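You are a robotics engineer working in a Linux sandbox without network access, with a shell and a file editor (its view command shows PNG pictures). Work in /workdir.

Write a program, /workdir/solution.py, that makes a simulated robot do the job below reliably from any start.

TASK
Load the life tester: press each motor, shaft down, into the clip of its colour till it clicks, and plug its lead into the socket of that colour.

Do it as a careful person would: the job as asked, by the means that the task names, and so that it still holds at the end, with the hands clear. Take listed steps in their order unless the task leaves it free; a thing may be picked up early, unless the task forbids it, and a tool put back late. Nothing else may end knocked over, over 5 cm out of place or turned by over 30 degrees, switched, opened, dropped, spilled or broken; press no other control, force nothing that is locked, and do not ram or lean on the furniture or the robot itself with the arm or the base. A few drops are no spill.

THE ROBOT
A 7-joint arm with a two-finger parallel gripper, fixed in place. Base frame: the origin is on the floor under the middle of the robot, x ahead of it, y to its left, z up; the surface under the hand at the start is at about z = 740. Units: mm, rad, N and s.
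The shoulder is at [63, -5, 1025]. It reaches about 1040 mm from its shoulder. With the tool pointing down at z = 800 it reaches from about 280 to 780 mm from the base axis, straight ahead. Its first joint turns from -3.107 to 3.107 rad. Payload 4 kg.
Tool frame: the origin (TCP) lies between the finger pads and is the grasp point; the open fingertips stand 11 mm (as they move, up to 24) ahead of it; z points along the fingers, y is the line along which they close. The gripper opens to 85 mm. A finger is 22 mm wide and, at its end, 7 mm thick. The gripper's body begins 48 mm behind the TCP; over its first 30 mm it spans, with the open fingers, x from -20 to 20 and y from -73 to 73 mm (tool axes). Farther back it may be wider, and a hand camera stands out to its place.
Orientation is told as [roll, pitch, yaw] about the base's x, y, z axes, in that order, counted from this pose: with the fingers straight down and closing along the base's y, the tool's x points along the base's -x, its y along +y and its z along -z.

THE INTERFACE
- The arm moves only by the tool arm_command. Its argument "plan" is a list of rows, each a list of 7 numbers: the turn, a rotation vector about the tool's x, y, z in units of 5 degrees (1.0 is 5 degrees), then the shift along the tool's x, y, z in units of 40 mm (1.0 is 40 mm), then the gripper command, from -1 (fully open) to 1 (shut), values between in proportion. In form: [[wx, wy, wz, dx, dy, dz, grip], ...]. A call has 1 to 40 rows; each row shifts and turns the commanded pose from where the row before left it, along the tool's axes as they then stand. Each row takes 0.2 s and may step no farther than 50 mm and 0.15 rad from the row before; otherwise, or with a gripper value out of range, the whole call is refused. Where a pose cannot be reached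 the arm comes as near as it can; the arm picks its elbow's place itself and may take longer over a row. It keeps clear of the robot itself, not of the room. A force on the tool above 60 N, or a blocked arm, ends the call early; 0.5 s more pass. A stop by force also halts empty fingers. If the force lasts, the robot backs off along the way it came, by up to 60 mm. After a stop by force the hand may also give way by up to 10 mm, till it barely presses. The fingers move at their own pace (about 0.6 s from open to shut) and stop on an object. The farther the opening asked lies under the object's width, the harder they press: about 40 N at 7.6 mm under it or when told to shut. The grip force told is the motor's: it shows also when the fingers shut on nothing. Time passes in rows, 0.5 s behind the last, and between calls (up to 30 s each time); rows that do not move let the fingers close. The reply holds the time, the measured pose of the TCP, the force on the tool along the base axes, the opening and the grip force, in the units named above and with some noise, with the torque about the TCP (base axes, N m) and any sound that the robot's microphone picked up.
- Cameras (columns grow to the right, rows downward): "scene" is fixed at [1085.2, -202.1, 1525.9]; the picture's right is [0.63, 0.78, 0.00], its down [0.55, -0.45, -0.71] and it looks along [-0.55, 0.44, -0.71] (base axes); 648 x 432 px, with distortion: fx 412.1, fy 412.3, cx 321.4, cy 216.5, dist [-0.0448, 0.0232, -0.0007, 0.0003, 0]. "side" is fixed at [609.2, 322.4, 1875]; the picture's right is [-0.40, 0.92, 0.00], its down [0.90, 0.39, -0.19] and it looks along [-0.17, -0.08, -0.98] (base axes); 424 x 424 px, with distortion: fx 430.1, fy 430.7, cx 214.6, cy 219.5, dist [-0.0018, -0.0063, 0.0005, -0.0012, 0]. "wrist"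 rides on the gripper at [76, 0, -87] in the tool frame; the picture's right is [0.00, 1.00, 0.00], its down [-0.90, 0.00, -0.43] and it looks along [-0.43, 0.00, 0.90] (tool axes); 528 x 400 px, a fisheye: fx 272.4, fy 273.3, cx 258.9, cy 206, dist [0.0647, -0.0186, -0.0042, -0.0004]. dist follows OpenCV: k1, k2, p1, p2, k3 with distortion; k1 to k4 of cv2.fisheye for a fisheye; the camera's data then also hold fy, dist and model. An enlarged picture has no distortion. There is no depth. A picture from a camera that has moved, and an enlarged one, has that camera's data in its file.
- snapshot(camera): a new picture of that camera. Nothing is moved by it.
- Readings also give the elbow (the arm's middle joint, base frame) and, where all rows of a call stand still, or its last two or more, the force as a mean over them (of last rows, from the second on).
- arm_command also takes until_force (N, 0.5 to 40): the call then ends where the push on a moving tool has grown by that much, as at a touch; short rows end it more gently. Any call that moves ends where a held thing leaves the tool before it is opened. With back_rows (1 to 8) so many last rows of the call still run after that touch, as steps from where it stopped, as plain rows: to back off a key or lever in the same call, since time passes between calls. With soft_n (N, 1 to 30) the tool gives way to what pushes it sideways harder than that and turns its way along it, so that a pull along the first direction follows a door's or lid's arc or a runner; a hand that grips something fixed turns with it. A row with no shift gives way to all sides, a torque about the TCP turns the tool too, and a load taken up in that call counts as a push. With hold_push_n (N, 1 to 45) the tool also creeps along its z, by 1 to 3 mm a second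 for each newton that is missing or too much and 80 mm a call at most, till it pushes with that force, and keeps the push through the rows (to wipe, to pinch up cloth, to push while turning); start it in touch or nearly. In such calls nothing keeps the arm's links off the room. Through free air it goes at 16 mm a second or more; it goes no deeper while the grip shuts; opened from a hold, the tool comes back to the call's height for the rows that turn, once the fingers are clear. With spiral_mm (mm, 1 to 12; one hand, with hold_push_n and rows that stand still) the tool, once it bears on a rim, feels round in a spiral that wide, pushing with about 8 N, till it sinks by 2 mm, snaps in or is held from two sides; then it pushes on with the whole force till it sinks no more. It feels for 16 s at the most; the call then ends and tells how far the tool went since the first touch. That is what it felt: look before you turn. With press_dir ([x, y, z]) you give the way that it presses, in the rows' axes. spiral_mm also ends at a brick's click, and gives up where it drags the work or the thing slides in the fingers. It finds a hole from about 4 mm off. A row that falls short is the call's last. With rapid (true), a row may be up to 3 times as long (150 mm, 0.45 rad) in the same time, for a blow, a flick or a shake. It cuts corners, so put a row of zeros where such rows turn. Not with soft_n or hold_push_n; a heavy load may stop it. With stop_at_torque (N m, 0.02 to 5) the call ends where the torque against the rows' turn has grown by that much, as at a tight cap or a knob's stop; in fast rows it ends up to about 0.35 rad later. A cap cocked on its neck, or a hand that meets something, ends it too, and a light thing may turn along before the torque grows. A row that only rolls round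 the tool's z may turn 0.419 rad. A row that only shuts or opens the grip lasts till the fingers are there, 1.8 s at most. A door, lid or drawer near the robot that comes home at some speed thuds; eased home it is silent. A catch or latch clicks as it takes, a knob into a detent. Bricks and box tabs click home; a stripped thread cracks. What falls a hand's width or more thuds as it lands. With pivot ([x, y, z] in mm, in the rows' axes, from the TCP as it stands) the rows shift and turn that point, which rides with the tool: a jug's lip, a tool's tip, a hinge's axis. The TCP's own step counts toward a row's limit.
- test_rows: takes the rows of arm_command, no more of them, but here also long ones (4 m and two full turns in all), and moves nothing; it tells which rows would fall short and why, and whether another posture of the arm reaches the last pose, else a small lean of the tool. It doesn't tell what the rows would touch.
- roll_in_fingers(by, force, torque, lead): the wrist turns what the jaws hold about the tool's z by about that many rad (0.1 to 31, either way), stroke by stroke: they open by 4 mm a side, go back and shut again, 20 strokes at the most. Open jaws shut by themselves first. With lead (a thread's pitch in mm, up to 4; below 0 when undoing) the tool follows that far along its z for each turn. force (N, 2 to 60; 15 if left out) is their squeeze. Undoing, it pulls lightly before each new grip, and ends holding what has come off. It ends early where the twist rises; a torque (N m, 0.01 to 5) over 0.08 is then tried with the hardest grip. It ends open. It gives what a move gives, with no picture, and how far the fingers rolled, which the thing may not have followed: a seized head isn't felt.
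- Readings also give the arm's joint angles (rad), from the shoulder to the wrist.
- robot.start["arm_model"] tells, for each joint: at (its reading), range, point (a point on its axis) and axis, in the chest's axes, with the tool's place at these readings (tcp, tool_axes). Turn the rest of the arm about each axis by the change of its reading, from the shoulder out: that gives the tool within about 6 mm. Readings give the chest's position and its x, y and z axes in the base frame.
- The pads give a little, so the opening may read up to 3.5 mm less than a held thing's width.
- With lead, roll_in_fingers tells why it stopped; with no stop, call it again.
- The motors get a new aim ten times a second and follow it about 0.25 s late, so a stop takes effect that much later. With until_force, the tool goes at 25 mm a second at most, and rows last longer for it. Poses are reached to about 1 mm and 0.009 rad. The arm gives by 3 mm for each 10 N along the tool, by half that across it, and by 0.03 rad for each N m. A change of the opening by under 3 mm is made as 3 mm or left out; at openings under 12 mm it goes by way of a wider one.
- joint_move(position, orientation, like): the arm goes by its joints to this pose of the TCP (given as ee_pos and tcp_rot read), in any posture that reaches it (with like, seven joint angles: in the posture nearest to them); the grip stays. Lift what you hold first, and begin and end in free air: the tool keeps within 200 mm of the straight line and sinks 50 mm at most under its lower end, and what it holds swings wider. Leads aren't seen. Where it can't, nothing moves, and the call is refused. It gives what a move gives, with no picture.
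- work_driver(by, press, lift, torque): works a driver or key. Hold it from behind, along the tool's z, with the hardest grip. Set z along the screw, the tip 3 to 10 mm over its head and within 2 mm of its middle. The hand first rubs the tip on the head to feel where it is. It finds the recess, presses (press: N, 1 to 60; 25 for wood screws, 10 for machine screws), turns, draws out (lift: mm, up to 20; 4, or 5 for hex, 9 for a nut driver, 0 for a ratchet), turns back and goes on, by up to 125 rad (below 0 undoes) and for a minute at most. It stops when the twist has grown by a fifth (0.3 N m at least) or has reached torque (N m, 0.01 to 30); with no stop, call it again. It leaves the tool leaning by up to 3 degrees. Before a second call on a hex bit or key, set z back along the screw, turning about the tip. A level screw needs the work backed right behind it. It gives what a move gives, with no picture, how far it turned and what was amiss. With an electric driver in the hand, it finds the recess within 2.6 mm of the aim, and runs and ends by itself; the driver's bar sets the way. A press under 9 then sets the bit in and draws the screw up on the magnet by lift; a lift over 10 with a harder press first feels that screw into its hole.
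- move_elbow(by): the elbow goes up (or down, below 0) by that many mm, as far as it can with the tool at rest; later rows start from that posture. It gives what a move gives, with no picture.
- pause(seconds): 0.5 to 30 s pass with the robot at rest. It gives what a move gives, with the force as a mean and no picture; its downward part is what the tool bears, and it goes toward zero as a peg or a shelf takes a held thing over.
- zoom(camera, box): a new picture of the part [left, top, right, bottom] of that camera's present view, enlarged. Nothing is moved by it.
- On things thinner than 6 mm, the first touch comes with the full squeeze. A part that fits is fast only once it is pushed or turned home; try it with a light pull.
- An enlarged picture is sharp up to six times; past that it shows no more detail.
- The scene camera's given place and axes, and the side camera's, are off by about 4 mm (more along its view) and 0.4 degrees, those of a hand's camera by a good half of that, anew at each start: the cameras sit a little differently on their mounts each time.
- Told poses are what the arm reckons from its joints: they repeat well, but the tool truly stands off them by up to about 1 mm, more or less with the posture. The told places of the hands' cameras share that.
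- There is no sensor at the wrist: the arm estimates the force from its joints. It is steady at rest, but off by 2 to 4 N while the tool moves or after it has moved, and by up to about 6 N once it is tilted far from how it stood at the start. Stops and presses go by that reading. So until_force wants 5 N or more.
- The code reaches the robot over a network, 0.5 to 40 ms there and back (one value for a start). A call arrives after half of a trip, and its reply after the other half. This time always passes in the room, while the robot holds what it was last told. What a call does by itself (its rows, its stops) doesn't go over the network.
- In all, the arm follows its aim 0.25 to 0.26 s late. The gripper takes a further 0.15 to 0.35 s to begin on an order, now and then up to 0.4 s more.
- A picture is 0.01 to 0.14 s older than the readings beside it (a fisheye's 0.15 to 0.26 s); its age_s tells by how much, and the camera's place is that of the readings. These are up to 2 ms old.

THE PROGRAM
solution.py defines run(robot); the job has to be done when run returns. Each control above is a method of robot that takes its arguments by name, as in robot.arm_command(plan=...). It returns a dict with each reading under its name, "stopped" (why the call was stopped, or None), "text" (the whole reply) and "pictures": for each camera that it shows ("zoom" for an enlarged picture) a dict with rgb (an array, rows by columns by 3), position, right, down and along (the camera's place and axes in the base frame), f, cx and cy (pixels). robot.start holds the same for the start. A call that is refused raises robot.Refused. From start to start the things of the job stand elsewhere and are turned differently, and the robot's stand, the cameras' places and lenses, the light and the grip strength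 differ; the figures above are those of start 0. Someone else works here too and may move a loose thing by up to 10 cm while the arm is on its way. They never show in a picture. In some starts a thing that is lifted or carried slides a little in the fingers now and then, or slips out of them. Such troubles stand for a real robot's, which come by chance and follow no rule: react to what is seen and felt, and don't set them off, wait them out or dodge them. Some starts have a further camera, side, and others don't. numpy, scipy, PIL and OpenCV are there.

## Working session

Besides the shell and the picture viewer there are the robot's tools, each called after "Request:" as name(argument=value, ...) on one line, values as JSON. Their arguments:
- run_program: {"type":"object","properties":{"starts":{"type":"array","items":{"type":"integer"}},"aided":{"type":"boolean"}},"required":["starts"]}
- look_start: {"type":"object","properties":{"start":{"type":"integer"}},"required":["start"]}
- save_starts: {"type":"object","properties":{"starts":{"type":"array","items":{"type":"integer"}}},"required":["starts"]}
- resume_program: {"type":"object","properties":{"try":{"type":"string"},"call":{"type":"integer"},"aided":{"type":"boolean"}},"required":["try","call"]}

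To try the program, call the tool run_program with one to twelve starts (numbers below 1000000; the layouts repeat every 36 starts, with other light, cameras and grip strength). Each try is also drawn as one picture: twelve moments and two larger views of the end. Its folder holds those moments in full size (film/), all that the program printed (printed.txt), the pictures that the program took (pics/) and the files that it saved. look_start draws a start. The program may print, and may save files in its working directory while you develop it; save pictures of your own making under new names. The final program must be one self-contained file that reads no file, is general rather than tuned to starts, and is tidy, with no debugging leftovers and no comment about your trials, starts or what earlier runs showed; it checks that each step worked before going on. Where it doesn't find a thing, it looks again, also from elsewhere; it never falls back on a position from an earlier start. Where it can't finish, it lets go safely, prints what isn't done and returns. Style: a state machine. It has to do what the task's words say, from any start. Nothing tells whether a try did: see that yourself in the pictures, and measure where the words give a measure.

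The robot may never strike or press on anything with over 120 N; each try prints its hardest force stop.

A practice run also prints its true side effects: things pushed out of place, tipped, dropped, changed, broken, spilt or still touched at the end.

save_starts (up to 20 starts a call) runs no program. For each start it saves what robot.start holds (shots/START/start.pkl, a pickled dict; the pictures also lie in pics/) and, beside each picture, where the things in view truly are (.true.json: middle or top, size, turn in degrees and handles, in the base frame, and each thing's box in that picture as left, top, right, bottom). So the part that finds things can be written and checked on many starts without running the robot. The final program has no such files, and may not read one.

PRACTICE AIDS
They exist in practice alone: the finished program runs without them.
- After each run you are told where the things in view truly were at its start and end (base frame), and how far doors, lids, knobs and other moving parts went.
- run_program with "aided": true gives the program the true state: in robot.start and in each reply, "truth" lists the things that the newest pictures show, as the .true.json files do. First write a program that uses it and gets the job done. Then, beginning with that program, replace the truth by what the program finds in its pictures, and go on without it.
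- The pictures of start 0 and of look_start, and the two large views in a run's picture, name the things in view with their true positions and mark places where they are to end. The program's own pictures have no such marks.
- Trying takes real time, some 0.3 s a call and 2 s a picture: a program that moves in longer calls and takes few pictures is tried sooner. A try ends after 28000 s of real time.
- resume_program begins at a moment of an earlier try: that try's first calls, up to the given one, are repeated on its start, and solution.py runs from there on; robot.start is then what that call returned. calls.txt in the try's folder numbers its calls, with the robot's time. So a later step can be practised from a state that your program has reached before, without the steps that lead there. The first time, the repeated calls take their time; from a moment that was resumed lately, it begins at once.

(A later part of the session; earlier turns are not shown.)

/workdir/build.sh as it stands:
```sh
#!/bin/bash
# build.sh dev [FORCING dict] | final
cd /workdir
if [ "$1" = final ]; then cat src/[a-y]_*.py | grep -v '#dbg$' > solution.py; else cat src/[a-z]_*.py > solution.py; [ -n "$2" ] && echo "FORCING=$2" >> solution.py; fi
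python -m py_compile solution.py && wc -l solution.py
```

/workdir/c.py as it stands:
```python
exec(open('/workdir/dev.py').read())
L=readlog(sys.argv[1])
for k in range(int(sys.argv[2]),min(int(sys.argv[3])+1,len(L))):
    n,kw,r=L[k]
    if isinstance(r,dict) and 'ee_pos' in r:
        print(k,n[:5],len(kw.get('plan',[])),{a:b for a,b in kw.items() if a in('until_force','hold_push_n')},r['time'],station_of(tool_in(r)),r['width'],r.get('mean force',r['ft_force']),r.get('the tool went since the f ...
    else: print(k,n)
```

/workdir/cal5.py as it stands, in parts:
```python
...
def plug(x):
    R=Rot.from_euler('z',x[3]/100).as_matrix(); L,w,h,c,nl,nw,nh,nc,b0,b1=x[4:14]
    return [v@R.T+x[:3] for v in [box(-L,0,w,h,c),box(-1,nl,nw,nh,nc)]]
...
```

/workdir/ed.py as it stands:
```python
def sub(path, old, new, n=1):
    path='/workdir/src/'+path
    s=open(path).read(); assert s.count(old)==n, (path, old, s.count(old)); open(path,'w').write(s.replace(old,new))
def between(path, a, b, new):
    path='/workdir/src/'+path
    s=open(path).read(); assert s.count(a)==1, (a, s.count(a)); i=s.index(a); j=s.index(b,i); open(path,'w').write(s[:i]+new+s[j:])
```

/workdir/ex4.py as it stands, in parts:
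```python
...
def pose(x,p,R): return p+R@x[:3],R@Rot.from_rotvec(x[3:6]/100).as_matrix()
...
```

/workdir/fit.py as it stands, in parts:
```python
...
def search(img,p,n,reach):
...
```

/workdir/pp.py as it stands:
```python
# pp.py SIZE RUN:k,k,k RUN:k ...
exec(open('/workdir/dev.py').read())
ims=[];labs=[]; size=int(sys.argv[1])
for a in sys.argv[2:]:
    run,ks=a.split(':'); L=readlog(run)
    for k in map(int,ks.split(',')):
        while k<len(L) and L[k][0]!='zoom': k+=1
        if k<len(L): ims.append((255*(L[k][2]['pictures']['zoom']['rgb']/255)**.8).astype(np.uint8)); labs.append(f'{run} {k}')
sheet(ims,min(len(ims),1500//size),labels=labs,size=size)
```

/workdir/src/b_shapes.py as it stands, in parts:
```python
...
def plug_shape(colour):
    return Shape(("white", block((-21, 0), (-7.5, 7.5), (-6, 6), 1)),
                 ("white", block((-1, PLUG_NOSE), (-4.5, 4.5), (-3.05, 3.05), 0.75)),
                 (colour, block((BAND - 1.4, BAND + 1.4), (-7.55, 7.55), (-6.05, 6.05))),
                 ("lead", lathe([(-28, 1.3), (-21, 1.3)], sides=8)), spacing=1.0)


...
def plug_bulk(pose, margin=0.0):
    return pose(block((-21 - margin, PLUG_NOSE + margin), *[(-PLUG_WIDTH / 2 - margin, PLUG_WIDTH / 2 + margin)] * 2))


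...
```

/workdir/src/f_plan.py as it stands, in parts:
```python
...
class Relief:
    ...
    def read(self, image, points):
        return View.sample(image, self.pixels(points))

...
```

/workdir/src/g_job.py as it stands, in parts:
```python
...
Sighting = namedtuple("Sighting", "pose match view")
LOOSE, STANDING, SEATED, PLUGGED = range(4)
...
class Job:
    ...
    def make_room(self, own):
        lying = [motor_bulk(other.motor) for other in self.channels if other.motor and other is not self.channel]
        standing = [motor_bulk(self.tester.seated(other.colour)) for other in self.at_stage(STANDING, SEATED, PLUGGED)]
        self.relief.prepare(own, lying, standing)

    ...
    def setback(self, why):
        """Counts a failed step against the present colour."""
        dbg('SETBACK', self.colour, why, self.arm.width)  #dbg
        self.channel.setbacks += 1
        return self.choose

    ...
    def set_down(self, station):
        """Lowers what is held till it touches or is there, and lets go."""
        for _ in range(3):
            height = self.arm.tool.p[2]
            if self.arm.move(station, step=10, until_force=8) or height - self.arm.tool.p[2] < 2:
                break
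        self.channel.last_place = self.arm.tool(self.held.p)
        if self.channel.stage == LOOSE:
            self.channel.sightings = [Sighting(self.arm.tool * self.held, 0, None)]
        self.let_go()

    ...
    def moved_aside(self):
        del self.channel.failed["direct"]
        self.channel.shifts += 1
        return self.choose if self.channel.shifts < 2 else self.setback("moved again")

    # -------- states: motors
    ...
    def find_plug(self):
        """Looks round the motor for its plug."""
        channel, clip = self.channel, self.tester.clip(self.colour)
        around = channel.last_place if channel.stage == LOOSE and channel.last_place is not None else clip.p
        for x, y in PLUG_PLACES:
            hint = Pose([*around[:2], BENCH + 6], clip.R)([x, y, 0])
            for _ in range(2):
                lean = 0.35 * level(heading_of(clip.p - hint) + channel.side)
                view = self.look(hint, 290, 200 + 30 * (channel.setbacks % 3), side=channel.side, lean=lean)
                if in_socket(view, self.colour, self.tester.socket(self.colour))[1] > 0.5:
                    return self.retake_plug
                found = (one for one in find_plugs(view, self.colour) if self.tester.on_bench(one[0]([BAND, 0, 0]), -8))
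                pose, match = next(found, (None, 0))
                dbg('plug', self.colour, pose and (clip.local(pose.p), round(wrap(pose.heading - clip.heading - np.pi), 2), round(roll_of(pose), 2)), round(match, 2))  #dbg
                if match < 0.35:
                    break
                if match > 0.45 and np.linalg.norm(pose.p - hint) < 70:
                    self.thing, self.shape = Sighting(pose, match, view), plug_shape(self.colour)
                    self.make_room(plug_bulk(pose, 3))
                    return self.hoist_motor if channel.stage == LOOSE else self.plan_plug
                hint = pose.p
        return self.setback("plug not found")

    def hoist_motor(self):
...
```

View /workdir/tmp/a.png

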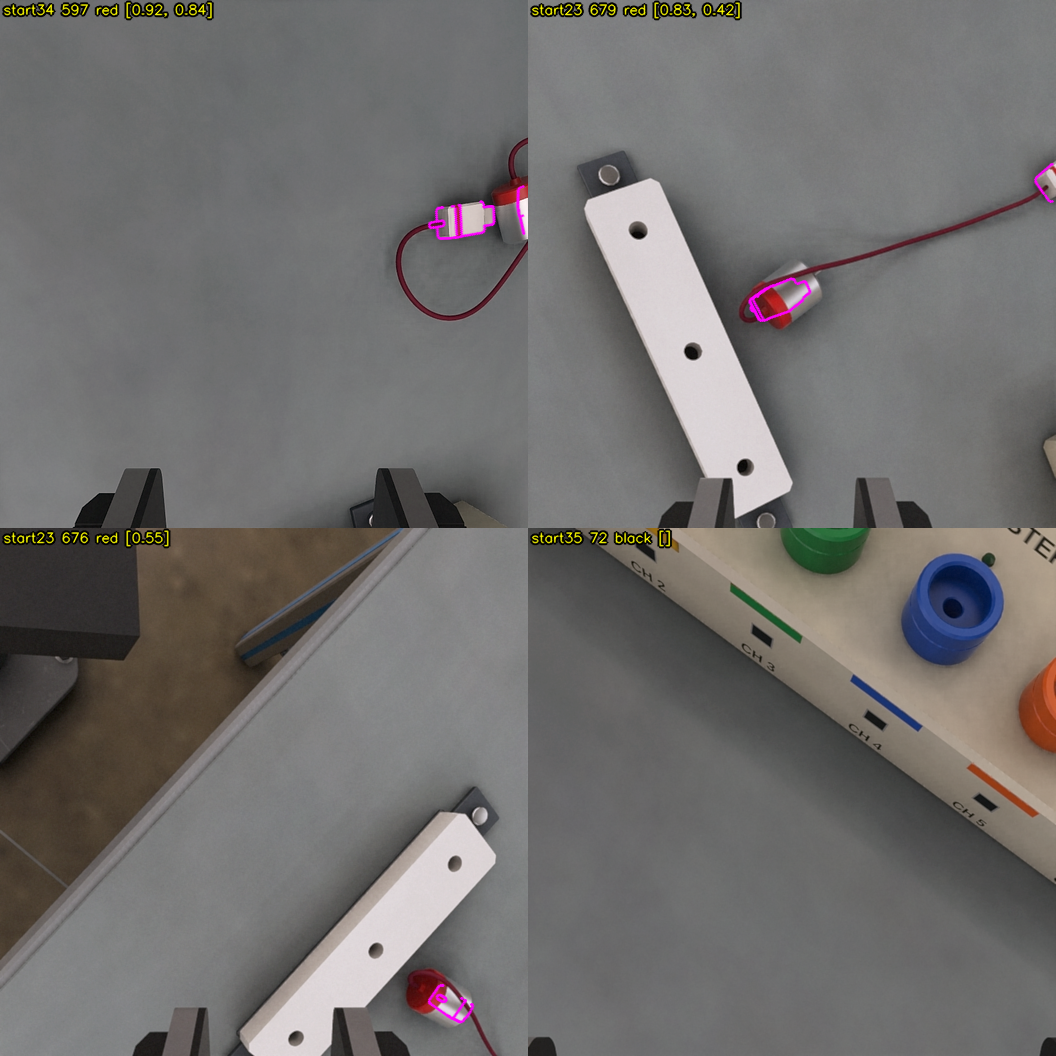

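```bash
cd /workdir && cat > tmp/e.py <<'E'
exec(open('ed.py').read())
sub('g_job.py','''        """Looks round the motor for its plug."""
''','''        """Looks round the motor for its plug; every other search also makes do with a poor match."""
''')
sub('g_job.py','''            for _ in range(2):
                lean = 0.35''','''            for _ in range(3):
                lean = 0.35''')
sub('g_job.py','''                if match < 0.35:
                    break
                if match > 0.45 and np.linalg.norm(pose.p - hint) < 70:
                    self.thing, self.shape = Sighting(pose, match, view), plug_shape(self.colour)
                    self.make_room(plug_bulk(pose, 3))
                    return self.hoist_motor if channel.stage == LOOSE else self.plan_plug
                hint = pose.p
        return self.setback("plug not found")
''','''                if match > 0.4 and np.linalg.norm(pose.p - hint) > 70:
                    hint = pose.p
                elif match > (0.62, 0.42)[channel.failed["sought"] % 2]:
                    self.thing, self.shape = Sighting(pose, match, view), plug_shape(self.colour)
                    self.make_room(plug_bulk(pose, 3))
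                    return self.hoist_motor if channel.stage == LOOSE else self.plan_plug
                else:
                    break
        channel.failed["sought"] += 1
        return self.setback("plug not found")
''')
sub('g_job.py','''        del self.channel.failed["direct"]
        self.channel.shifts += 1
        return self.choose if self.channel.shifts < 2 else self.setback("moved again")
''','''        """A thing was laid in the open. Where that keeps failing to help a plug, its motor is to be turned."""
        channel = self.channel
        del channel.failed["direct"]
        channel.shifts += 1
        if channel.stage == SEATED and channel.shifts > 2:
            channel.twist = 2.2
        return self.choose if channel.shifts < 2 else self.setback("moved again")
''')
E
python tmp/e.py; ./build.sh dev
```

```text
1974 solution.py
```

Request:
run_program(starts=[27,32,34,0,1,2,3,11], aided=true)

```text
start 27: the program ran to its end; ended at 1705 s after 688 calls; force stops 0; side effects: none; picture: runs/040_start27/film.png
truly, at the start (base frame, mm): motor lead middle [483.0, -26.0, 745.0]; red test motor middle [503.0, 66.0, 752.0], turned 51.0 degrees; red-banded plug middle [453.0, -53.0, 746.0], turned -105.0 degrees; motor lead middle [642.0, -577.0, 748.0]; yellow test motor middle [693.0, -593.0, 752.0], turned -14.0 degrees; yellow-banded plug middle [688.0, -503.0, 746.0], turned -78.0 degrees; motor lead middle [518.0, 21.0, 751.0]; green test motor middle [463.0, 27.0, 752.0], turned 23.0 degrees; green-banded plug middle [636.0, 18.0, 746.0], turned -85.0 degrees; motor lead middle [702.0, -708.0, 748.0]; blue test motor middle [729.0, -685.0, 752.0], turned 110.0 degrees; blue-banded plug middle [660.0, -678.0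, 746.0], turned -74.0 degrees; motor lead middle [681.0, -61.0, 745.0]; orange test motor middle [719.0, -69.0, 752.0], turned 130.0 degrees; orange-banded plug middle [702.0, 4.0, 746.0], turned -83.0 degrees; motor lead middle [673.0, -467.0, 762.0]
truly, at the end (base frame, mm): motor lead middle [551.0, -112.0, 809.0]; red test motor middle [600.0, -95.0, 810.0], turned -39.0 degrees; red-banded plug middle [553.0, -95.0, 767.0], turned -90.0 degrees; motor lead middle [550.0, -182.0, 789.0]; yellow test motor middle [600.0, -157.0, 810.0], turned -100.0 degrees; yellow-banded plug middle [553.0, -157.0, 767.0], turned -90.0 degrees; motor lead middle [561.0, -241.0, 804.0]; green test motor middle [600.0, -219.0, 810.0], turned 80.0 degrees; green-banded plug middle [553.0, -219.0, 767.0], turned 90.0 degrees; motor lead middle [560.0, -251.0, 798.0]; blue test motor middle [600.0, -281.0, 810.0], turned 20.0 degrees; blue-banded plug middle [553.0, -281.0, 767.0], turned 91.0 degrees; motor lead middle [570.0, -362.0, 800.0]; orange test motor middle [600.0, -343.0, 810.0], turned 60.0 degrees; orange-banded plug middle [553.0, -343.0, 767.0], turned -90.0 degrees; motor lead middle [556.0, -412.0, 808.0]
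calls 689 setbacks ['black dropped 26.7', 'orange missed 20.9', 'orange missed 22.8', 'orange missed 34.0', 'blue missed 51.7', 'orange moved again 34.0', 'green dropped 38.4']

start 32: the program ran to its end; ended at 1217 s after 510 calls; force stops 0; side effects: none; picture: runs/040_start32/film.png
truly, at the start (base frame, mm): motor lead middle [483.0, 486.0, 747.0]; red test motor middle [417.0, 487.0, 752.0], turned -4.0 degrees; red-banded plug middle [587.0, 479.0, 746.0], turned -94.0 degrees; motor lead middle [357.0, 35.0, 743.0]; yellow test motor middle [362.0, 122.0, 752.0], turned 47.0 degrees; yellow-banded plug middle [391.0, -78.0, 746.0], turned -112.0 degrees; motor lead middle [530.0, 359.0, 753.0]; green test motor middle [445.0, 320.0, 752.0], turned -146.0 degrees; green-banded plug middle [624.0, 434.0, 746.0], turned -64.0 degrees; motor lead middle [502.0, -23.0, 748.0]; blue test motor middle [574.0, -80.0, 752.0], turned -54.0 degrees; blue-banded plug middle [434.0, 76.0, 747.0], turned 101.0 degrees; motor lead middle [464.0, 537.0, 744.0]; orange test motor middle [468.0, 563.0, 752.0], turned -117.0 degrees; orange-banded plug middle [473.0, 442.0, 746.0], turned -127.0 degrees; motor lead middle [660.0, -150.0, 745.0]
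truly, at the end (base frame, mm): motor lead middle [521.0, 332.0, 795.0]; red test motor middle [550.0, 305.0, 810.0], turned -29.0 degrees; red-banded plug middle [503.0, 305.0, 767.0], turned -90.0 degrees; motor lead middle [493.0, 252.0, 781.0]; yellow test motor middle [550.0, 243.0, 810.0], turned 13.0 degrees; yellow-banded plug middle [503.0, 243.0, 767.0], turned 90.0 degrees; motor lead middle [495.0, 204.0, 802.0]; green test motor middle [550.0, 181.0, 810.0], turned 100.0 degrees; green-banded plug middle [503.0, 181.0, 767.0], turned 90.0 degrees; motor lead middle [504.0, 145.0, 798.0]; blue test motor middle [550.0, 119.0, 810.0], turned -34.0 degrees; blue-banded plug middle [503.0, 119.0, 767.0], turned -90.0 degrees; motor lead middle [508.0, 87.0, 807.0]; orange test motor middle [550.0, 57.0, 810.0], turned -34.0 degrees; orange-banded plug middle [503.0, 57.0, 767.0], turned 90.0 degrees; motor lead middle [505.0, -20.0, 799.0]
calls 511 setbacks ['red dropped 26.9', 'red dropped 26.9']

start 34: the program ran to its end; ended at 1658 s after 698 calls; force stops 0; side effects: none; picture: runs/040_start34/film.png
truly, at the start (base frame, mm): motor lead middle [757.0, 131.0, 751.0]; red test motor middle [777.0, 135.0, 752.0], turned -18.0 degrees; red-banded plug middle [752.0, 146.0, 746.0], turned -96.0 degrees; motor lead middle [572.0, -437.0, 743.0]; yellow test motor middle [517.0, -448.0, 752.0], turned 12.0 degrees; yellow-banded plug middle [687.0, -439.0, 746.0], turned -113.0 degrees; motor lead middle [569.0, 88.0, 745.0]; green test motor middle [510.0, 76.0, 752.0], turned 41.0 degrees; green-banded plug middle [687.0, 69.0, 746.0], turned -93.0 degrees; motor lead middle [603.0, -560.0, 759.0]; blue test motor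 middle [627.0, -590.0, 752.0], turned -114.0 degrees; blue-banded plug middle [672.0, -552.0, 746.0], turned -98.0 degrees; motor lead middle [589.0, -14.0, 745.0]; orange test motor middle [573.0, -131.0, 752.0], turned -155.0 degrees; orange-banded plug middle [679.0, 53.0, 746.0], turned -91.0 degrees; motor lead middle [595.0, -431.0, 747.0]
truly, at the end (base frame, mm): motor lead middle [610.0, -81.0, 804.0]; red test motor middle [650.0, -45.0, 810.0], turned -139.0 degrees; red-banded plug middle [603.0, -45.0, 767.0], turned 90.0 degrees; motor lead middle [604.0, -122.0, 793.0]; yellow test motor middle [650.0, -107.0, 810.0], turned -14.0 degrees; yellow-banded plug middle [603.0, -107.0, 767.0], turned 90.0 degrees; motor lead middle [601.0, -180.0, 817.0]; green test motor middle [650.0, -169.0, 810.0], turned 21.0 degrees; green-banded plug middle [603.0, -169.0, 767.0], turned -90.0 degrees; motor lead middle [608.0, -241.0, 817.0]; blue test motor middle [650.0, -231.0, 810.0], turned 42.0 degrees; blue-banded plug middle [603.0, -231.0, 767.0], turned -90.0 degrees; motor lead middle [600.0, -320.0, 791.0]; orange test motor middle [650.0, -293.0, 810.0], turned 28.0 degrees; orange-banded plug middle [603.0, -293.0, 767.0], turned -90.0 degrees; motor lead middle [607.0, -358.0, 801.0]
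calls 699 setbacks ['black dropped 38.4', 'orange dropped 26.8', 'red missed 52.4', 'red missed 44.8', 'red missed 52.8', 'red no way to take it 52.8', 'red missed 53.2', 'red dropped 38.0', 'red moved again 27.2', 'red moved again 26.8', 'red moved again 38.4']

start 0: the program ran to its end; ended at 1278 s after 549 calls; force stops 0; side effects: none; picture: runs/040_start0/film.png
truly, at the start (base frame, mm): motor lead middle [442.0, 634.0, 749.0]; red test motor middle [443.0, 686.0, 752.0], turned -8.0 degrees; red-banded plug middle [451.0, 565.0, 746.0], turned -43.0 degrees; motor lead middle [726.0, 103.0, 751.0]; yellow test motor middle [683.0, 53.0, 752.0], turned -59.0 degrees; yellow-banded plug middle [796.0, 176.0, 746.0], turned -73.0 degrees; motor lead middle [386.0, 353.0, 745.0]; green test motor middle [394.0, 330.0, 752.0], turned 67.0 degrees; green-banded plug middle [402.0, 451.0, 746.0], turned -23.0 degrees; motor lead middle [801.0, 3.0, 745.0]; blue test motor middle [770.0, -36.0, 752.0], turned 35.0 degrees; blue-banded plug middle [882.0, 89.0, 746.0], turned -46.0 degrees; motor lead middle [272.0, 536.0, 744.0]; orange test motor middle [238.0, 496.0, 752.0], turned 71.0 degrees; orange-banded plug middle [351.0, 619.0, 746.0], turned -51.0 degrees; motor lead middle [773.0, 28.0, 743.0]
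truly, at the end (base frame, mm): motor lead middle [476.0, 388.0, 793.0]; red test motor middle [492.0, 428.0, 810.0], turned -10.0 degrees; red-banded plug middle [459.0, 395.0, 767.0], turned 135.0 degrees; motor lead middle [522.0, 352.0, 811.0]; yellow test motor middle [535.0, 384.0, 810.0], turned 83.0 degrees; yellow-banded plug middle [502.0, 351.0, 767.0], turned -45.0 degrees; motor lead middle [564.0, 307.0, 805.0]; green test motor middle [579.0, 340.0, 810.0], turned 16.0 degrees; green-banded plug middle [546.0, 307.0, 767.0], turned 135.0 degrees; motor lead middle [602.0, 247.0, 794.0]; blue test motor middle [623.0, 296.0, 810.0], turned 35.0 degrees; blue-banded plug middle [590.0, 263.0, 767.0], turned 135.0 degrees; motor lead middle [641.0, 211.0, 793.0]; orange test motor middle [667.0, 252.0, 810.0], turned 50.0 degrees; orange-banded plug middle [634.0, 219.0, 767.0], turned 135.0 degrees; motor lead middle [706.0, 164.0, 803.0]
calls 550 setbacks ['blue dropped 38.0', 'green dropped 38.0']

start 1: the program ran to its end; ended at 1058 s after 446 calls; force stops 0; side effects: none; picture: runs/040_start1/film.png
truly, at the start (base frame, mm): motor lead middle [480.0, 229.0, 747.0]; red test motor middle [472.0, 119.0, 752.0], turned -130.0 degrees; red-banded plug middle [554.0, 310.0, 746.0], turned -94.0 degrees; motor lead middle [673.0, -249.0, 748.0]; yellow test motor middle [743.0, -227.0, 752.0], turned -20.0 degrees; yellow-banded plug middle [707.0, -240.0, 746.0], turned -119.0 degrees; motor lead middle [518.0, 264.0, 744.0]; green test motor middle [465.0, 261.0, 752.0], turned -6.0 degrees; green-banded plug middle [636.0, 268.0, 746.0], turned -84.0 degrees; motor lead middle [519.0, -362.0, 743.0]; blue test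 motor middle [463.0, -353.0, 752.0], turned 18.0 degrees; blue-banded plug middle [637.0, -364.0, 746.0], turned -67.0 degrees; motor lead middle [513.0, 395.0, 746.0]; orange test motor middle [455.0, 390.0, 752.0], turned 97.0 degrees; orange-banded plug middle [637.0, 388.0, 746.0], turned -87.0 degrees; motor lead middle [513.0, -297.0, 749.0]
truly, at the end (base frame, mm): motor lead middle [554.0, 182.0, 795.0]; red test motor middle [600.0, 155.0, 810.0], turned -11.0 degrees; red-banded plug middle [553.0, 155.0, 767.0], turned -90.0 degrees; motor lead middle [540.0, 110.0, 804.0]; yellow test motor middle [600.0, 93.0, 810.0], turned -7.0 degrees; yellow-banded plug middle [553.0, 93.0, 767.0], turned 90.0 degrees; motor lead middle [551.0, 60.0, 788.0]; green test motor middle [600.0, 31.0, 810.0], turned 13.0 degrees; green-banded plug middle [553.0, 31.0, 767.0], turned 90.0 degrees; motor lead middle [554.0, -19.0, 794.0]; blue test motor middle [600.0, -31.0, 810.0], turned 15.0 degrees; blue-banded plug middle [553.0, -31.0, 767.0], turned 90.0 degrees; motor lead middle [550.0, -75.0, 783.0]; orange test motor middle [600.0, -93.0, 810.0], turned 35.0 degrees; orange-banded plug middle [553.0, -93.0, 767.0], turned -90.0 degrees; motor lead middle [550.0, -166.0, 812.0]
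calls 447 setbacks []

start 2: the program ran to its end; ended at 2363 s after 1034 calls; force stops 0; side effects: none; picture: runs/040_start2/film.png
truly, at the start (base frame, mm): motor lead middle [198.0, 672.0, 744.0]; red test motor middle [164.0, 623.0, 752.0], turned -27.0 degrees; red-banded plug middle [287.0, 755.0, 746.0], turned -65.0 degrees; motor lead middle [567.0, 323.0, 752.0]; yellow test motor middle [504.0, 390.0, 752.0], turned -162.0 degrees; yellow-banded plug middle [678.0, 299.0, 746.0], turned -76.0 degrees; motor lead middle [362.0, 412.0, 745.0]; green test motor middle [392.0, 290.0, 752.0], turned -11.0 degrees; green-banded plug middle [341.0, 516.0, 746.0], turned -51.0 degrees; motor lead middle [569.0, 233.0, 748.0]; blue test motor middle [488.0, 248.0, 752.0], turned -176.0 degrees; blue-banded plug middle [673.0, 199.0, 746.0], turned -49.0 degrees; motor lead middle [223.0, 791.0, 745.0]; orange test motor middle [212.0, 752.0, 752.0], turned -119.0 degrees; orange-banded plug middle [228.0, 871.0, 746.0], turned -21.0 degrees; motor lead middle [601.0, 263.0, 745.0]
truly, at the end (base frame, mm): motor lead middle [329.0, 592.0, 793.0]; red test motor middle [385.0, 605.0, 810.0], turned 37.0 degrees; red-banded plug middle [352.0, 572.0, 767.0], turned 135.0 degrees; motor lead middle [396.0, 545.0, 819.0]; yellow test motor middle [429.0, 561.0, 810.0], turned 147.0 degrees; yellow-banded plug middle [396.0, 528.0, 767.0], turned 135.0 degrees; motor lead middle [435.0, 494.0, 790.0]; green test motor middle [473.0, 517.0, 810.0], turned 9.0 degrees; green-banded plug middle [440.0, 484.0, 767.0], turned -45.0 degrees; motor lead middle [460.0, 460.0, 798.0]; blue test motor middle [517.0, 473.0, 810.0], turned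 58.0 degrees; blue-banded plug middle [484.0, 440.0, 767.0], turned -46.0 degrees; motor lead middle [513.0, 422.0, 802.0]; orange test motor middle [561.0, 429.0, 810.0], turned 18.0 degrees; orange-banded plug middle [528.0, 396.0, 767.0], turned -45.0 degrees; motor lead middle [578.0, 334.0, 810.0]
calls 1035 setbacks ['yellow dropped 32.0', 'yellow moved again 37.7', 'yellow moved again 26.9', 'green dropped 38.1', 'green dropped 38.1', 'green moved again 26.9', 'yellow missed 29.9', 'yellow missed 29.9', 'yellow moved again 28.9', 'green moved again 38.4', 'green missed 26.9', 'green moved again 26.9']

start 3: the program ran to its end; ended at 1285 s after 527 calls; force stops 0; side effects: none; picture: runs/040_start3/film.png
truly, at the start (base frame, mm): motor lead middle [713.0, 283.0, 747.0]; red test motor middle [740.0, 360.0, 752.0], turned 52.0 degrees; red-banded plug middle [733.0, 228.0, 746.0], turned -79.0 degrees; motor lead middle [516.0, -355.0, 743.0]; yellow test motor middle [456.0, -346.0, 752.0], turned 140.0 degrees; yellow-banded plug middle [637.0, -341.0, 746.0], turned -90.0 degrees; motor lead middle [515.0, 180.0, 746.0]; green test motor middle [456.0, 166.0, 752.0], turned -85.0 degrees; green-banded plug middle [637.0, 171.0, 746.0], turned -116.0 degrees; motor lead middle [506.0, -452.0, 745.0]; blue test motor middle [455.0, -461.0, 753.0], turned 99.0 degrees; blue-banded plug middle [607.0, -419.0, 746.0], turned -71.0 degrees; motor lead middle [585.0, 138.0, 750.0]; orange test motor middle [531.0, 75.0, 752.0], turned 99.0 degrees; orange-banded plug middle [681.0, 190.0, 746.0], turned -104.0 degrees; motor lead middle [552.0, -435.0, 749.0]
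truly, at the end (base frame, mm): motor lead middle [558.0, 81.0, 792.0]; red test motor middle [600.0, 55.0, 810.0], turned -50.0 degrees; red-banded plug middle [553.0, 55.0, 767.0], turned -90.0 degrees; motor lead middle [555.0, -34.0, 799.0]; yellow test motor middle [600.0, -7.0, 810.0], turned 7.0 degrees; yellow-banded plug middle [553.0, -7.0, 767.0], turned 90.0 degrees; motor lead middle [569.0, -73.0, 798.0]; green test motor middle [600.0, -69.0, 810.0], turned -57.0 degrees; green-banded plug middle [553.0, -69.0, 767.0], turned 90.0 degrees; motor lead middle [550.0, -141.0, 792.0]; blue test motor middle [600.0, -131.0, 810.0], turned 24.0 degrees; blue-banded plug middle [553.0, -131.0, 767.0], turned 90.0 degrees; motor lead middle [551.0, -215.0, 779.0]; orange test motor middle [600.0, -193.0, 810.0], turned -115.0 degrees; orange-banded plug middle [553.0, -193.0, 767.0], turned -90.0 degrees; motor lead middle [557.0, -265.0, 794.0]
calls 528 setbacks ['orange moved again 38.4']

start 11: the program ran to its end; ended at 1451 s after 613 calls; force stops 0; side effects: none; picture: runs/040_start11/film.png
truly, at the start (base frame, mm): motor lead middle [505.0, -6.0, 746.0]; red test motor middle [422.0, 29.0, 752.0], turned -74.0 degrees; red-banded plug middle [587.0, 26.0, 746.0], turned -62.0 degrees; motor lead middle [467.0, -460.0, 745.0]; yellow test motor middle [431.0, -418.0, 752.0], turned 31.0 degrees; yellow-banded plug middle [542.0, -548.0, 746.0], turned -101.0 degrees; motor lead middle [317.0, -14.0, 758.0]; green test motor middle [358.0, -100.0, 752.0], turned -84.0 degrees; green-banded plug middle [280.0, 97.0, 748.0], turned 115.0 degrees; motor lead middle [473.0, -670.0, 744.0]; blue test motor middle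 [419.0, -667.0, 752.0], turned 28.0 degrees; blue-banded plug middle [587.0, -663.0, 746.0], turned -71.0 degrees; motor lead middle [376.0, -25.0, 744.0]; orange test motor middle [366.0, -155.0, 752.0], turned -7.0 degrees; orange-banded plug middle [387.0, 87.0, 746.0], turned -61.0 degrees; motor lead middle [477.0, -615.0, 751.0]
truly, at the end (base frame, mm): motor lead middle [510.0, -116.0, 796.0]; red test motor middle [550.0, -145.0, 810.0], turned -7.0 degrees; red-banded plug middle [503.0, -145.0, 767.0], turned -90.0 degrees; motor lead middle [494.0, -223.0, 805.0]; yellow test motor middle [550.0, -207.0, 810.0], turned 17.0 degrees; yellow-banded plug middle [503.0, -207.0, 767.0], turned -90.0 degrees; motor lead middle [511.0, -285.0, 802.0]; green test motor middle [550.0, -269.0, 810.0], turned 12.0 degrees; green-banded plug middle [503.0, -269.0, 767.0], turned -90.0 degrees; motor lead middle [503.0, -342.0, 792.0]; blue test motor middle [550.0, -331.0, 810.0], turned 2.0 degrees; blue-banded plug middle [503.0, -331.0, 767.0], turned 90.0 degrees; motor lead middle [509.0, -408.0, 798.0]; orange test motor middle [550.0, -393.0, 810.0], turned 8.0 degrees; orange-banded plug middle [503.0, -393.0, 767.0], turned -90.0 degrees; motor lead middle [519.0, -479.0, 807.0]
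calls 614 setbacks ['green dropped 32.1', 'black moved again 38.4', 'black missed 38.4', 'black moved again 26.7', 'red dropped 37.9']
```

```bash
cd /workdir; cp -r src src_old7; cat > seq.sh <<'E'
#!/bin/bash
# seq.sh RUN : compact state sequence
grep -v REFUSED runs/$1/log.txt | grep "SETBACK\|LEAD\|> [a-z_]*motor\|> .*plug" | sed 's/^\[\([0-9]*\)\] /\1/' | tr '\n' ' ' | sed 's/> //g; s/_motor/M/g; s/_plug/P/g; s/SETBACK/!/g; s/ [0-9]*\.[0-9] / /g' | sed 's/[0-9]*planM [0-9]*carryM [0-9]*standM [0-9]*turnM [0-9]*pressM/OKM/g; s/[0-9]*planP [0-9]*carryP [0-9]*insertP [0-9]*plugged/OKP/g'; echo
E
for s in 2 34 27; do echo == $s; ./seq.sh 040_start$s; done; grep -h "seen black" runs/040_*/log.txt runs/039_*/log.txt| tr '\n' ';'; grep -c REFUSED runs/040_*/log.txt | tr '\n' ' '
```

```text
== 2
24findM OKM 69findP OKP 89findM 93planM 103layM 107findM 111planM 121! yellow dropped 121findM 127planM 137layM 141! yellow moved again 141findM 145planM 145LEAD ACROSS 145findP 154hoistM 164layM 169! yellow moved again 169findM 173planM 183! green dropped 183findM 187planM 197! green dropped 197findM 201planM 211layM 215findM 219planM 219findP 234hoistM 244layM 248! green moved again 248findM OKM 294findP OKP 314findM 318planM 318LEAD ACROSS 318findP 330hoistM 336! yellow missed 336findM 340planM 340findP 349hoistM 355! yellow missed 355findM 359planM 359LEAD ACROSS 359findP 371hoistM 381layM 385! yellow moved again 385findM 389planM 401layM 405! green moved again 405findM OKM 451findP 455planP 461shiftP 466findP 470planP 474! green missed 474findP 478planP 484shiftP 489! green moved again 489turnM 501pressM 515findM 519planM 529layM 533findM OKM 579findP OKP 599findP 603planP 609shiftP 614! green moved again 614findP 618planP 624shiftP 629! green moved again 629findP 633planP 639shiftP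 644! green moved again 644turnM 662pressM 684findM OKM 730findP 737planP 741! yellow missed 741findP 748planP 754shiftP 759findP OKP 781findP 785planP 793carryP 796insertP 839! green dropped 839findP 843planP 849carryP 852insertP 890! green dropped 890findP OKP 912findM 916planM 926! black dropped 926findM 930planM 940layM 944findM OKM 990findP OKP 
== 34
24findM 27planM 39layM 43findM 47planM 57carryM 60standM 66! black dropped 66findM OKM 112findP OKP 134findM 138planM 148layM 152findM OKM 200findP 204planP 210carryP 216! orange dropped 216findP OKP 239findM OKM 281findP OKP 301findM OKM 343findP OKP 365findM 369planM 379layM 383findM OKM 425findP OKP 445findM 449planM 456! red missed 456findM 460planM 467! red missed 467findM 471planM 478! red missed 478findM 482planM 482findP 488hoistM 488! red no way to take it 488findM 491planM 497! red missed 497findM 501planM 511! red dropped 511findM 515planM 527layM 531findM 535planM 535LEAD ACROSS 535findP 544hoistM 554layM 558! red moved again 558findM 568planM 568findP 574hoistM 584layM 588! red moved again 588findM 601planM 611layM 615! red moved again 615findM OKM 657findP OKP 
== 27
24findM OKM 69findP 73planP 81carryP 84insertP 90! black dropped 90findP OKP 110findM 114planM 124layM 128findM OKM 171findP 175planP 179! orange missed 179findP 183planP 189shiftP 194findP 201planP 208! orange missed 208findP 215planP 221! orange missed 221turnM 233pressM 248findM 252planM 259! blue missed 259findM 263planM 273layM 277findM OKM 319findP OKP 345findP 352planP 358shiftP 363! orange moved again 363findP OKP 383findM 387planM 387LEAD ACROSS 387findP 408hoistM 418layM 422findM 432planM 442carryM 445standM 449LEAD UNDER 454! green dropped 454findM OKM 496findP OKP 522findM 526planM 536layM 540findM OKM 582findP OKP 604findM OKM 647findP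 OKP 
[534] seen black 0.68 0.5 0.66;[446] seen black 0.7 0.5 0.78;[598] seen black 0.72 0.7 0.69;[1034] seen black 0.62 1.0 0.72;[673] seen black 0.68 0.7 0.66;[512] seen black 0.62 1.0 0.77;[510] seen black 0.65 0.3 0.76;[683] seen black 0.7 0.5 0.61;[884] seen black 0.67 0.7 0.6;[469] seen black 0.67 0.5 0.71;[441] seen black 0.73 0.5 0.71;[628] seen black 0.72 1.3 0.52;[633] seen black 0.72 0.5 0.66;[971] seen black 0.68 0.2 0.77;[543] seen black 0.65 0.3 0.68;[708] seen black 0.78 0.5 0.72;[686] seen black 0.72 0.5 0.7;runs/040_start0/log.txt:1 runs/040_start1/log.txt:0 runs/040_start11/log.txt:0 runs/040_start2/log.txt:1 runs/040_start27/log.txt:0 runs/040_start3/log.txt:2 runs/040_start32/log.txt:1 runs/040_start34/log.txt:2 
```

```bash
cd /workdir && grep -v REFUSED runs/040_start2/log.txt | awk -F'[][]' '($2>=451 && $2<=490) || ($2>=599 && $2<=645) || ($2>=781 && $2<=912)' | grep -v "> \|down\|eased\|can \|in_fingers" | sed 's/! stopped in row \([0-9]*\): the force.*/F\1/' | uniq | cut -c1-120 | head -100; python pp.py 350 040_start2:455,470,473,603,618,785,797,$(grep "insert socket" runs/040_start2/log.txt | awk -F'[][]' '$2>800 && $2<910 {printf "%s,",$2}' | sed 's/,$//' | cut -d, -f1,2,3,5,6)
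```

```text
[451] truth [([473.0, 517.0, 810.0], -51.0)] True
[455] plug green (array([-145.7,   30.9,  -60. ]), -0.6, 0.83) 0.9
[455] plan green 6 0.8 [27 12  3  0  0  0] turn 0.6 lean 0.0
[458] hover [-1.3  1.8  1.2] 748.3 pitch -0.04 roll 1.57 0.95
[461] width 11.9
[470] plug green (array([-154.9,   27.5,  -55.9]), -0.11, -1.56) 0.92
[470] plan green 6 1.0 [27.  12.   3.   0.   0.  -0.4] turn 0.1 lean 0.0
[473] hover [0. 0. 0.] 754.6 pitch -0.43 roll -1.56 0.0
[474] SETBACK green missed 26.9
[478] plug green (array([-154.9,   26. ,  -57.5]), -0.07, 1.56) 0.77
[478] plan green 6 1.0 [27.  12.   3.   3.1  0.   0.4] turn 0.1 lean -3.14
[481] hover [ 1.4 -2.8 -0.7] 756.1 pitch -0.45 roll 1.57 0.92
[484] width 11.9
[489] SETBACK green moved again 26.9
[599] truth [([528.0, 396.0, 767.0], -45.0)] 0
[603] plug green (array([-155.9,   27.1,  -55.3]), -0.04, 1.56) 0.73
[603] plan green 6 1.0 [27.  12.   3.   3.1  0.   0.4] turn 0.0 lean 3.14
[606] hover [-0.6  1.  -0.4] 755.8 pitch -0.41 roll 1.55 0.96
[609] width 11.9
[614] SETBACK green moved again 26.9
[618] plug green (array([-155.8,   26.6,  -57.1]), -0.05, -1.56) 0.92
[618] plan green 6 1.0 [27.  12.   3.   3.1  0.   0.4] turn 0.0 lean -3.14
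[621] hover [ 0.5  1.1 -0.7] 754.6 pitch -0.35 roll 1.57 0.95
[624] width 11.9
[629] SETBACK green moved again 26.9
[633] plug green (array([-155.5,   25.7,  -58.4]), -0.01, 1.56) 0.85
[633] plan green 6 1.0 [27.  12.   3.   3.1  0.   0.4] turn 0.0 lean -3.14
[636] hover [ 1.  -1.2  0.1] 753.5 pitch -0.31 roll 1.55 0.96
[639] width 11.9
[644] SETBACK green moved again 26.9
[781] truth [([396.0, 528.0, 767.0], 135.0)] 0
[785] plug green (array([-155.6,    7.7,  -62.3]), 0.55, 0.44) 0.94
[785] plan green 7 0.8 [27.  -5.   3.2  3.1  0.   0. ] turn 2.6 lean 0.0
[788] hover [-0.4 -1.2  0.5] 748.3 pitch -0.0 roll 0.43 0.94
[788] roll in True
[793] width 15.0
[797] reach -1.6
[797] insert socket [ 0.1 -0.3 -0.4] 0.69 lead True
[799]   F13
[802]   F10
[802]   entered [ 4.4 -0.1 -0.2] [ 0.7  2.1 -2.9]
[803]   F12
[803]   push [434.7 478.1 788.7] [-2.  -3.5  1.3] False
[817]   ! stopped in row 2: the arm was blocked (hand on something outside) (=)
[817]   push [436.3 479.3 789.5] [-3.  -4.5  2.5] False
[819]   F15
[819]   push [435.3 478.4 788.5] [-1.2 -6.   1. ] False
[833]   ! stopped in row 2: the arm was blocked (hand on something outside) (=)
[833]   push [436.2 479.7 789.4] [-2.3 -4.4  2.5] False
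[835] reach -0.8
[839] SETBACK green dropped 26.9
[843] plug green (array([-139.8,    6.4,  -63. ]), 1.03, 0.32) 0.92
[843] plan green 7 0.6 [27.  -5.   3.2  3.1  0.   0. ] turn 2.1 lean 0.0
[846] hover [ 0.6 -0.7  0.1] 747.6 pitch -0.0 roll 0.31 0.93
[849] width 15.3
[853] reach -4.2
[853] insert socket [ 0.2 -0.2 -0.4] 0.56 lead True
[858]   F8
[858]   entered [ 0.6 -1.4 -1.8] [ 1.6 -3.3 -1.1]
[860]   entered [ 1.  -4.8  5.1] [-0.2 -3.2 -1.8]
[861]   push [434.5 471.8 793.5] [-24.8 -22.6   4.7] False
[868]   ! stopped in row 2: the arm was blocked (hand on something outside) (=)
[868]   push [440.2 476.  791.7] [-2.4 -3.9  1.1] False
[870]   F14
[870]   push [439.3 476.2 788.9] [-2.1 -2.8  3.1] False
[883]   ! stopped in row 2: the arm was blocked (hand on something outside) (=)
[883]   push [440.  476.7 789.9] [-2.5 -4.2  2.6] False
[885] reach 8.2
[887]   F4
[890] SETBACK green dropped 26.9
[894] plug green (array([-128. ,   13.2,  -62.2]), 1.2, 0.3) 0.89
[894] plan green 7 0.6 [27.  -5.   3.2  3.1  0.   0. ] turn 1.9 lean 0.0
[897] hover [ 0.9 -0.7  1. ] 747.6 pitch 0.0 roll 0.3 0.91
[900] width 15.3
[904] reach -4.7
[904] insert socket [ 0.2 -0.1 -0.3] 0.69 lead True
[909]   F9
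[909]   entered [2.9 0.1 0.9] [-0.4  0.9  0.1]
[910]   ! heard: snap | stopped in row 15: the force on the tool changed by as much as was asked; the commanded pose now
[910]   push [435.5 479.5 788.7] [-1.8 -2.6  1.8] True
[912] truth [([440.0, 484.0, 767.0], -45.0)] 0
```

View /workdir/tmp/a.png

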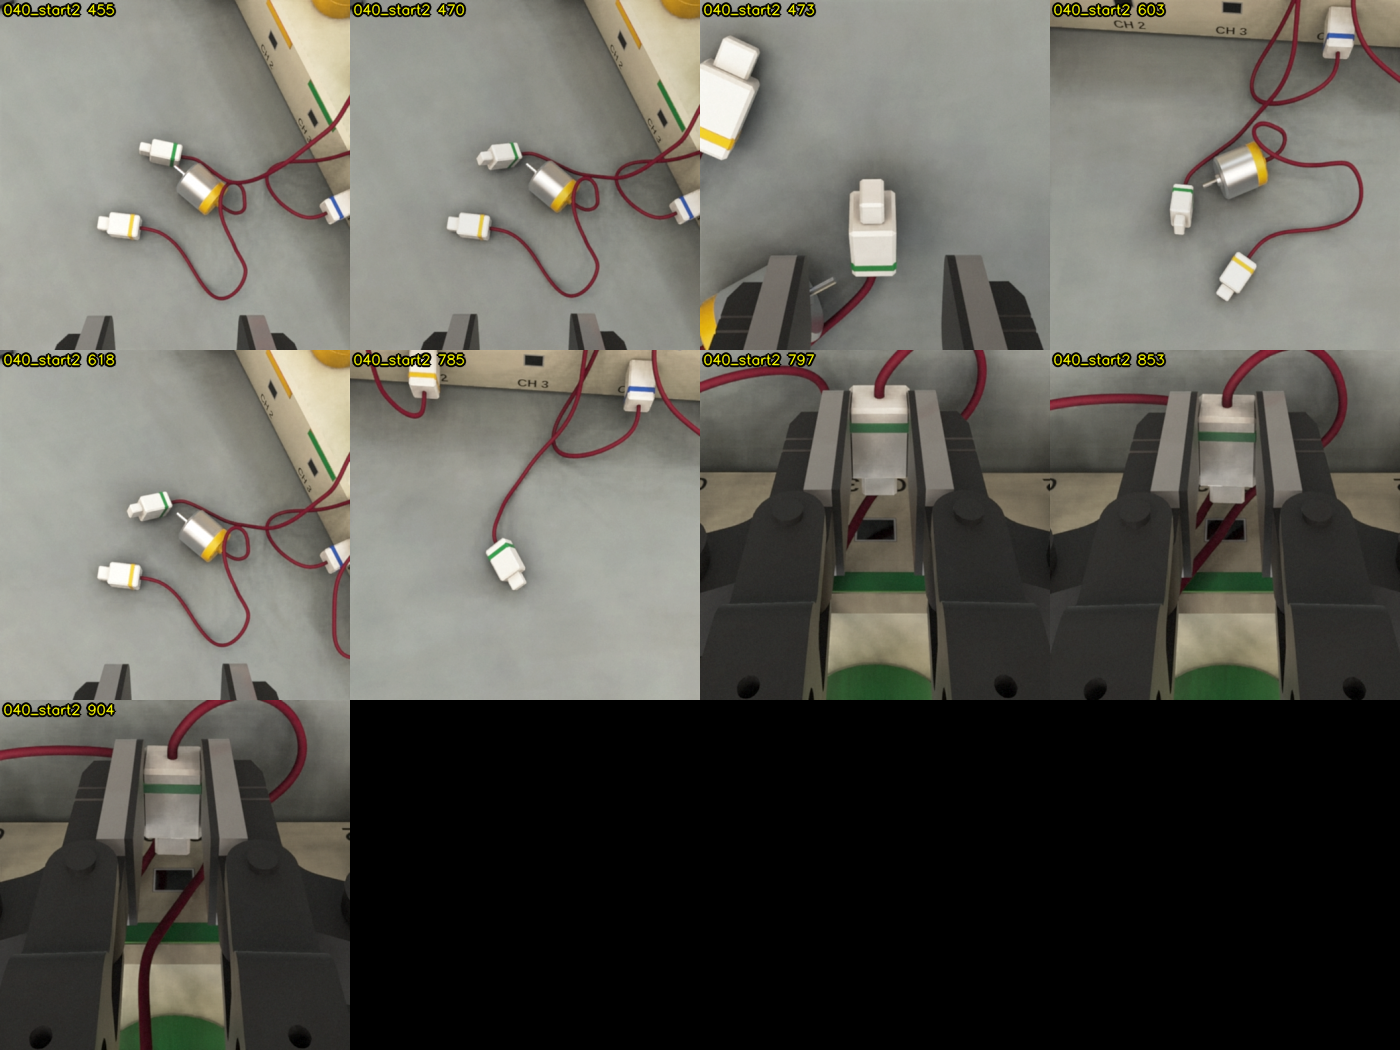

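```bash
cd /workdir && cat > t40.py <<'E'
import pickle,glob,numpy as np,re
np.set_printoptions(precision=1,suppress=True,linewidth=200)
for d in sorted(glob.glob('runs/03[789]_start*')+glob.glob('runs/040_start*')):
    T=open(d+'/log.txt').read().split('\n')
    m=re.search(r"tester \[\(array\(.*?\), ([-\d.]+),",'\n'.join(T)); yaw=round(np.degrees(float(m[1]))/45)*45
    for i,t in enumerate(T):
        m=re.match(r'\[(\d+)\] truth \[\(\[(.*)\], ([-\d.]+)\)\] \d',t)
        if m:
            off=(float(m[3])-yaw)%180-90; z=float(m[2].split(',')[2])
            if abs(off)>=1 or z!=767:
                j=max(k for k in range(i) if '> insert_plug' in T[k] or '> retake' in T[k])
                print(d[5:],m[1],m[2],off,'|',' ; '.join(re.sub(r'^\[\d+\] *','',x)[:60] for x in T[j:i] if re.search('entered|reach|insert s',x))[:330])
E
python t40.py
```

```text
037_start14 307 553.0, -232.0, 767.0 4.0 | reach -2.1 ; insert socket [-1.   0.2 -0.4] 0.99 lead False ; entered [ 2.4 -0.4 -0.6] [-0.4 -1.  -0.3] ; entered [ 2.4 -0.4 -0.6] [-0.4 -1.  -0.3]
037_start14 455 552.0, -46.0, 767.0 4.0 | reach -4.6 ; insert socket [-0.3  0.3 -0.2] 0.67 lead True ; entered [ 2.4 -0.2  0.1] [-1.4  0.5  1.1] ; entered [ 2.4 -0.2  0.1] [-1.4  0.5  1.1]
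037_start14 507 552.0, -45.0, 767.0 2.0 | 
037_start20 389 552.0, -281.0, 766.0 -2.0 | reach -4.4 ; insert socket [ 0.   0.9 -0.2] 0.84 lead True ; entered [ 2.8 -0.2  0.2] [ 0.7  0.2 -0.5] ; entered [ 2.8 -0.2  0.2] [ 0.7  0.2 -0.5]
038_start25 386 552.0, -58.0, 767.0 5.0 | reach -6.0 ; insert socket [ 0.6 -0.  -0.2] 0.82 lead False ; entered [-0.9 -1.7 -1.6] [-2.2  0.6 -0.9] ; entered [ 5.6 -0.5  0.2] [-1.2  2.3  0.2]
039_start29 437 552.0, -45.0, 768.0 -1.0 | reach -4.6 ; insert socket [ 0.1  0.6 -0.1] 0.99 lead False ; entered [ 2.3  0.3 -0. ] [-0.8 -0.1 -0.2] ; entered [ 2.3  0.3 -0. ] [-0.8 -0.1 -0.2]
039_start31 504 503.0, -169.0, 768.0 -2.0 | reach -4.6 ; insert socket [-0.3  0.8 -0.3] 0.84 lead True ; entered [ 1.  -0.4  0.1] [ 1.2 -2.8  2.9] ; entered [ 3.5 -0.2  0.2] [-2.1 -0.3  2.2]
039_start33 442 553.0, -298.0, 767.0 5.0 | reach -4.9 ; insert socket [-0.3  0.4 -0.2] 0.99 lead False ; entered [ 2.7 -0.1 -0.1] [-1.   0.4 -2.6] ; entered [ 2.7 -0.1 -0.1] [-1.   0.4 -2.6]
```

```bash
cd /workdir && python c.py 039_start33 435 442 | cut -c1-200; grep "seen green" runs/039_start33/log.txt; grep "seen orange" runs/039_start34/log.txt;  grep "seen yellow" runs/038_start25/log.txt;  grep "seen green" runs/039_start31/log.txt; K=$(grep "seen green" runs/039_start33/log.txt | awk -F'[][]' '{print $2}' | head -1); K2=$(grep "seen orange" runs/039_start34/log.txt | awk -F'[][]' '{print $2}'| head -1); K3=$(grep "seen blue" runs/039_start33/log.txt | awk -F'[][]' '{print $2}' | head -1); python pp.py 528 039_start33:$K,$K3 039_start34:$K2 039_start33:436
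```

```text
435 arm_c 3 {'until_force': 8} 966.2 [ 535.6  -279.5   788.3     2.35    0.      0.  ] 15.2 [-1.76, 0.9, -0.03]   
436 zoom
437 arm_c 2 {} 967.4 [ 535.3  -278.5   788.5     2.36    0.      0.  ] 15.2 [-1.4, 0.5, -1.1]   
438 arm_c 2 {} 968.3 [ 538.7  -283.    788.5     2.35    0.      0.  ] 15.2 [-1.5, 0.8, 0.5]   
439 arm_c 10 {'until_force': 8} 970.6 [ 544.1  -287.7   788.4     2.35    0.      0.  ] 15.2 [-1.0, 0.4, -2.6]   stopped in row 9: the force on the tool changed by
440 arm_c 14 {'until_force': 34} 973.8 [ 549.4  -292.8   788.5     2.36    0.      0.04] 14.8 [-1.9, 0.9, 1.2]  ['heard: snap'] stopped in row 13: the force on the tool changed b
441 arm_c 1 {} 974.9 [ 549.4  -292.7   788.5     2.36    0.      0.04] 26.8 [-1.38, 0.38, -0.57]   
442 arm_c 3 {} 976.0 [ 550.4  -293.8   823.6     2.36    0.      0.04] 26.8 [-1.5, 1.1, -0.8]   
[534] seen green 0.72 1.0 0.55
[711] seen orange 0.75 1.5 0.66
[478] seen yellow 0.76 1.5 0.58
[642] seen green 0.62 0.3 0.56
```

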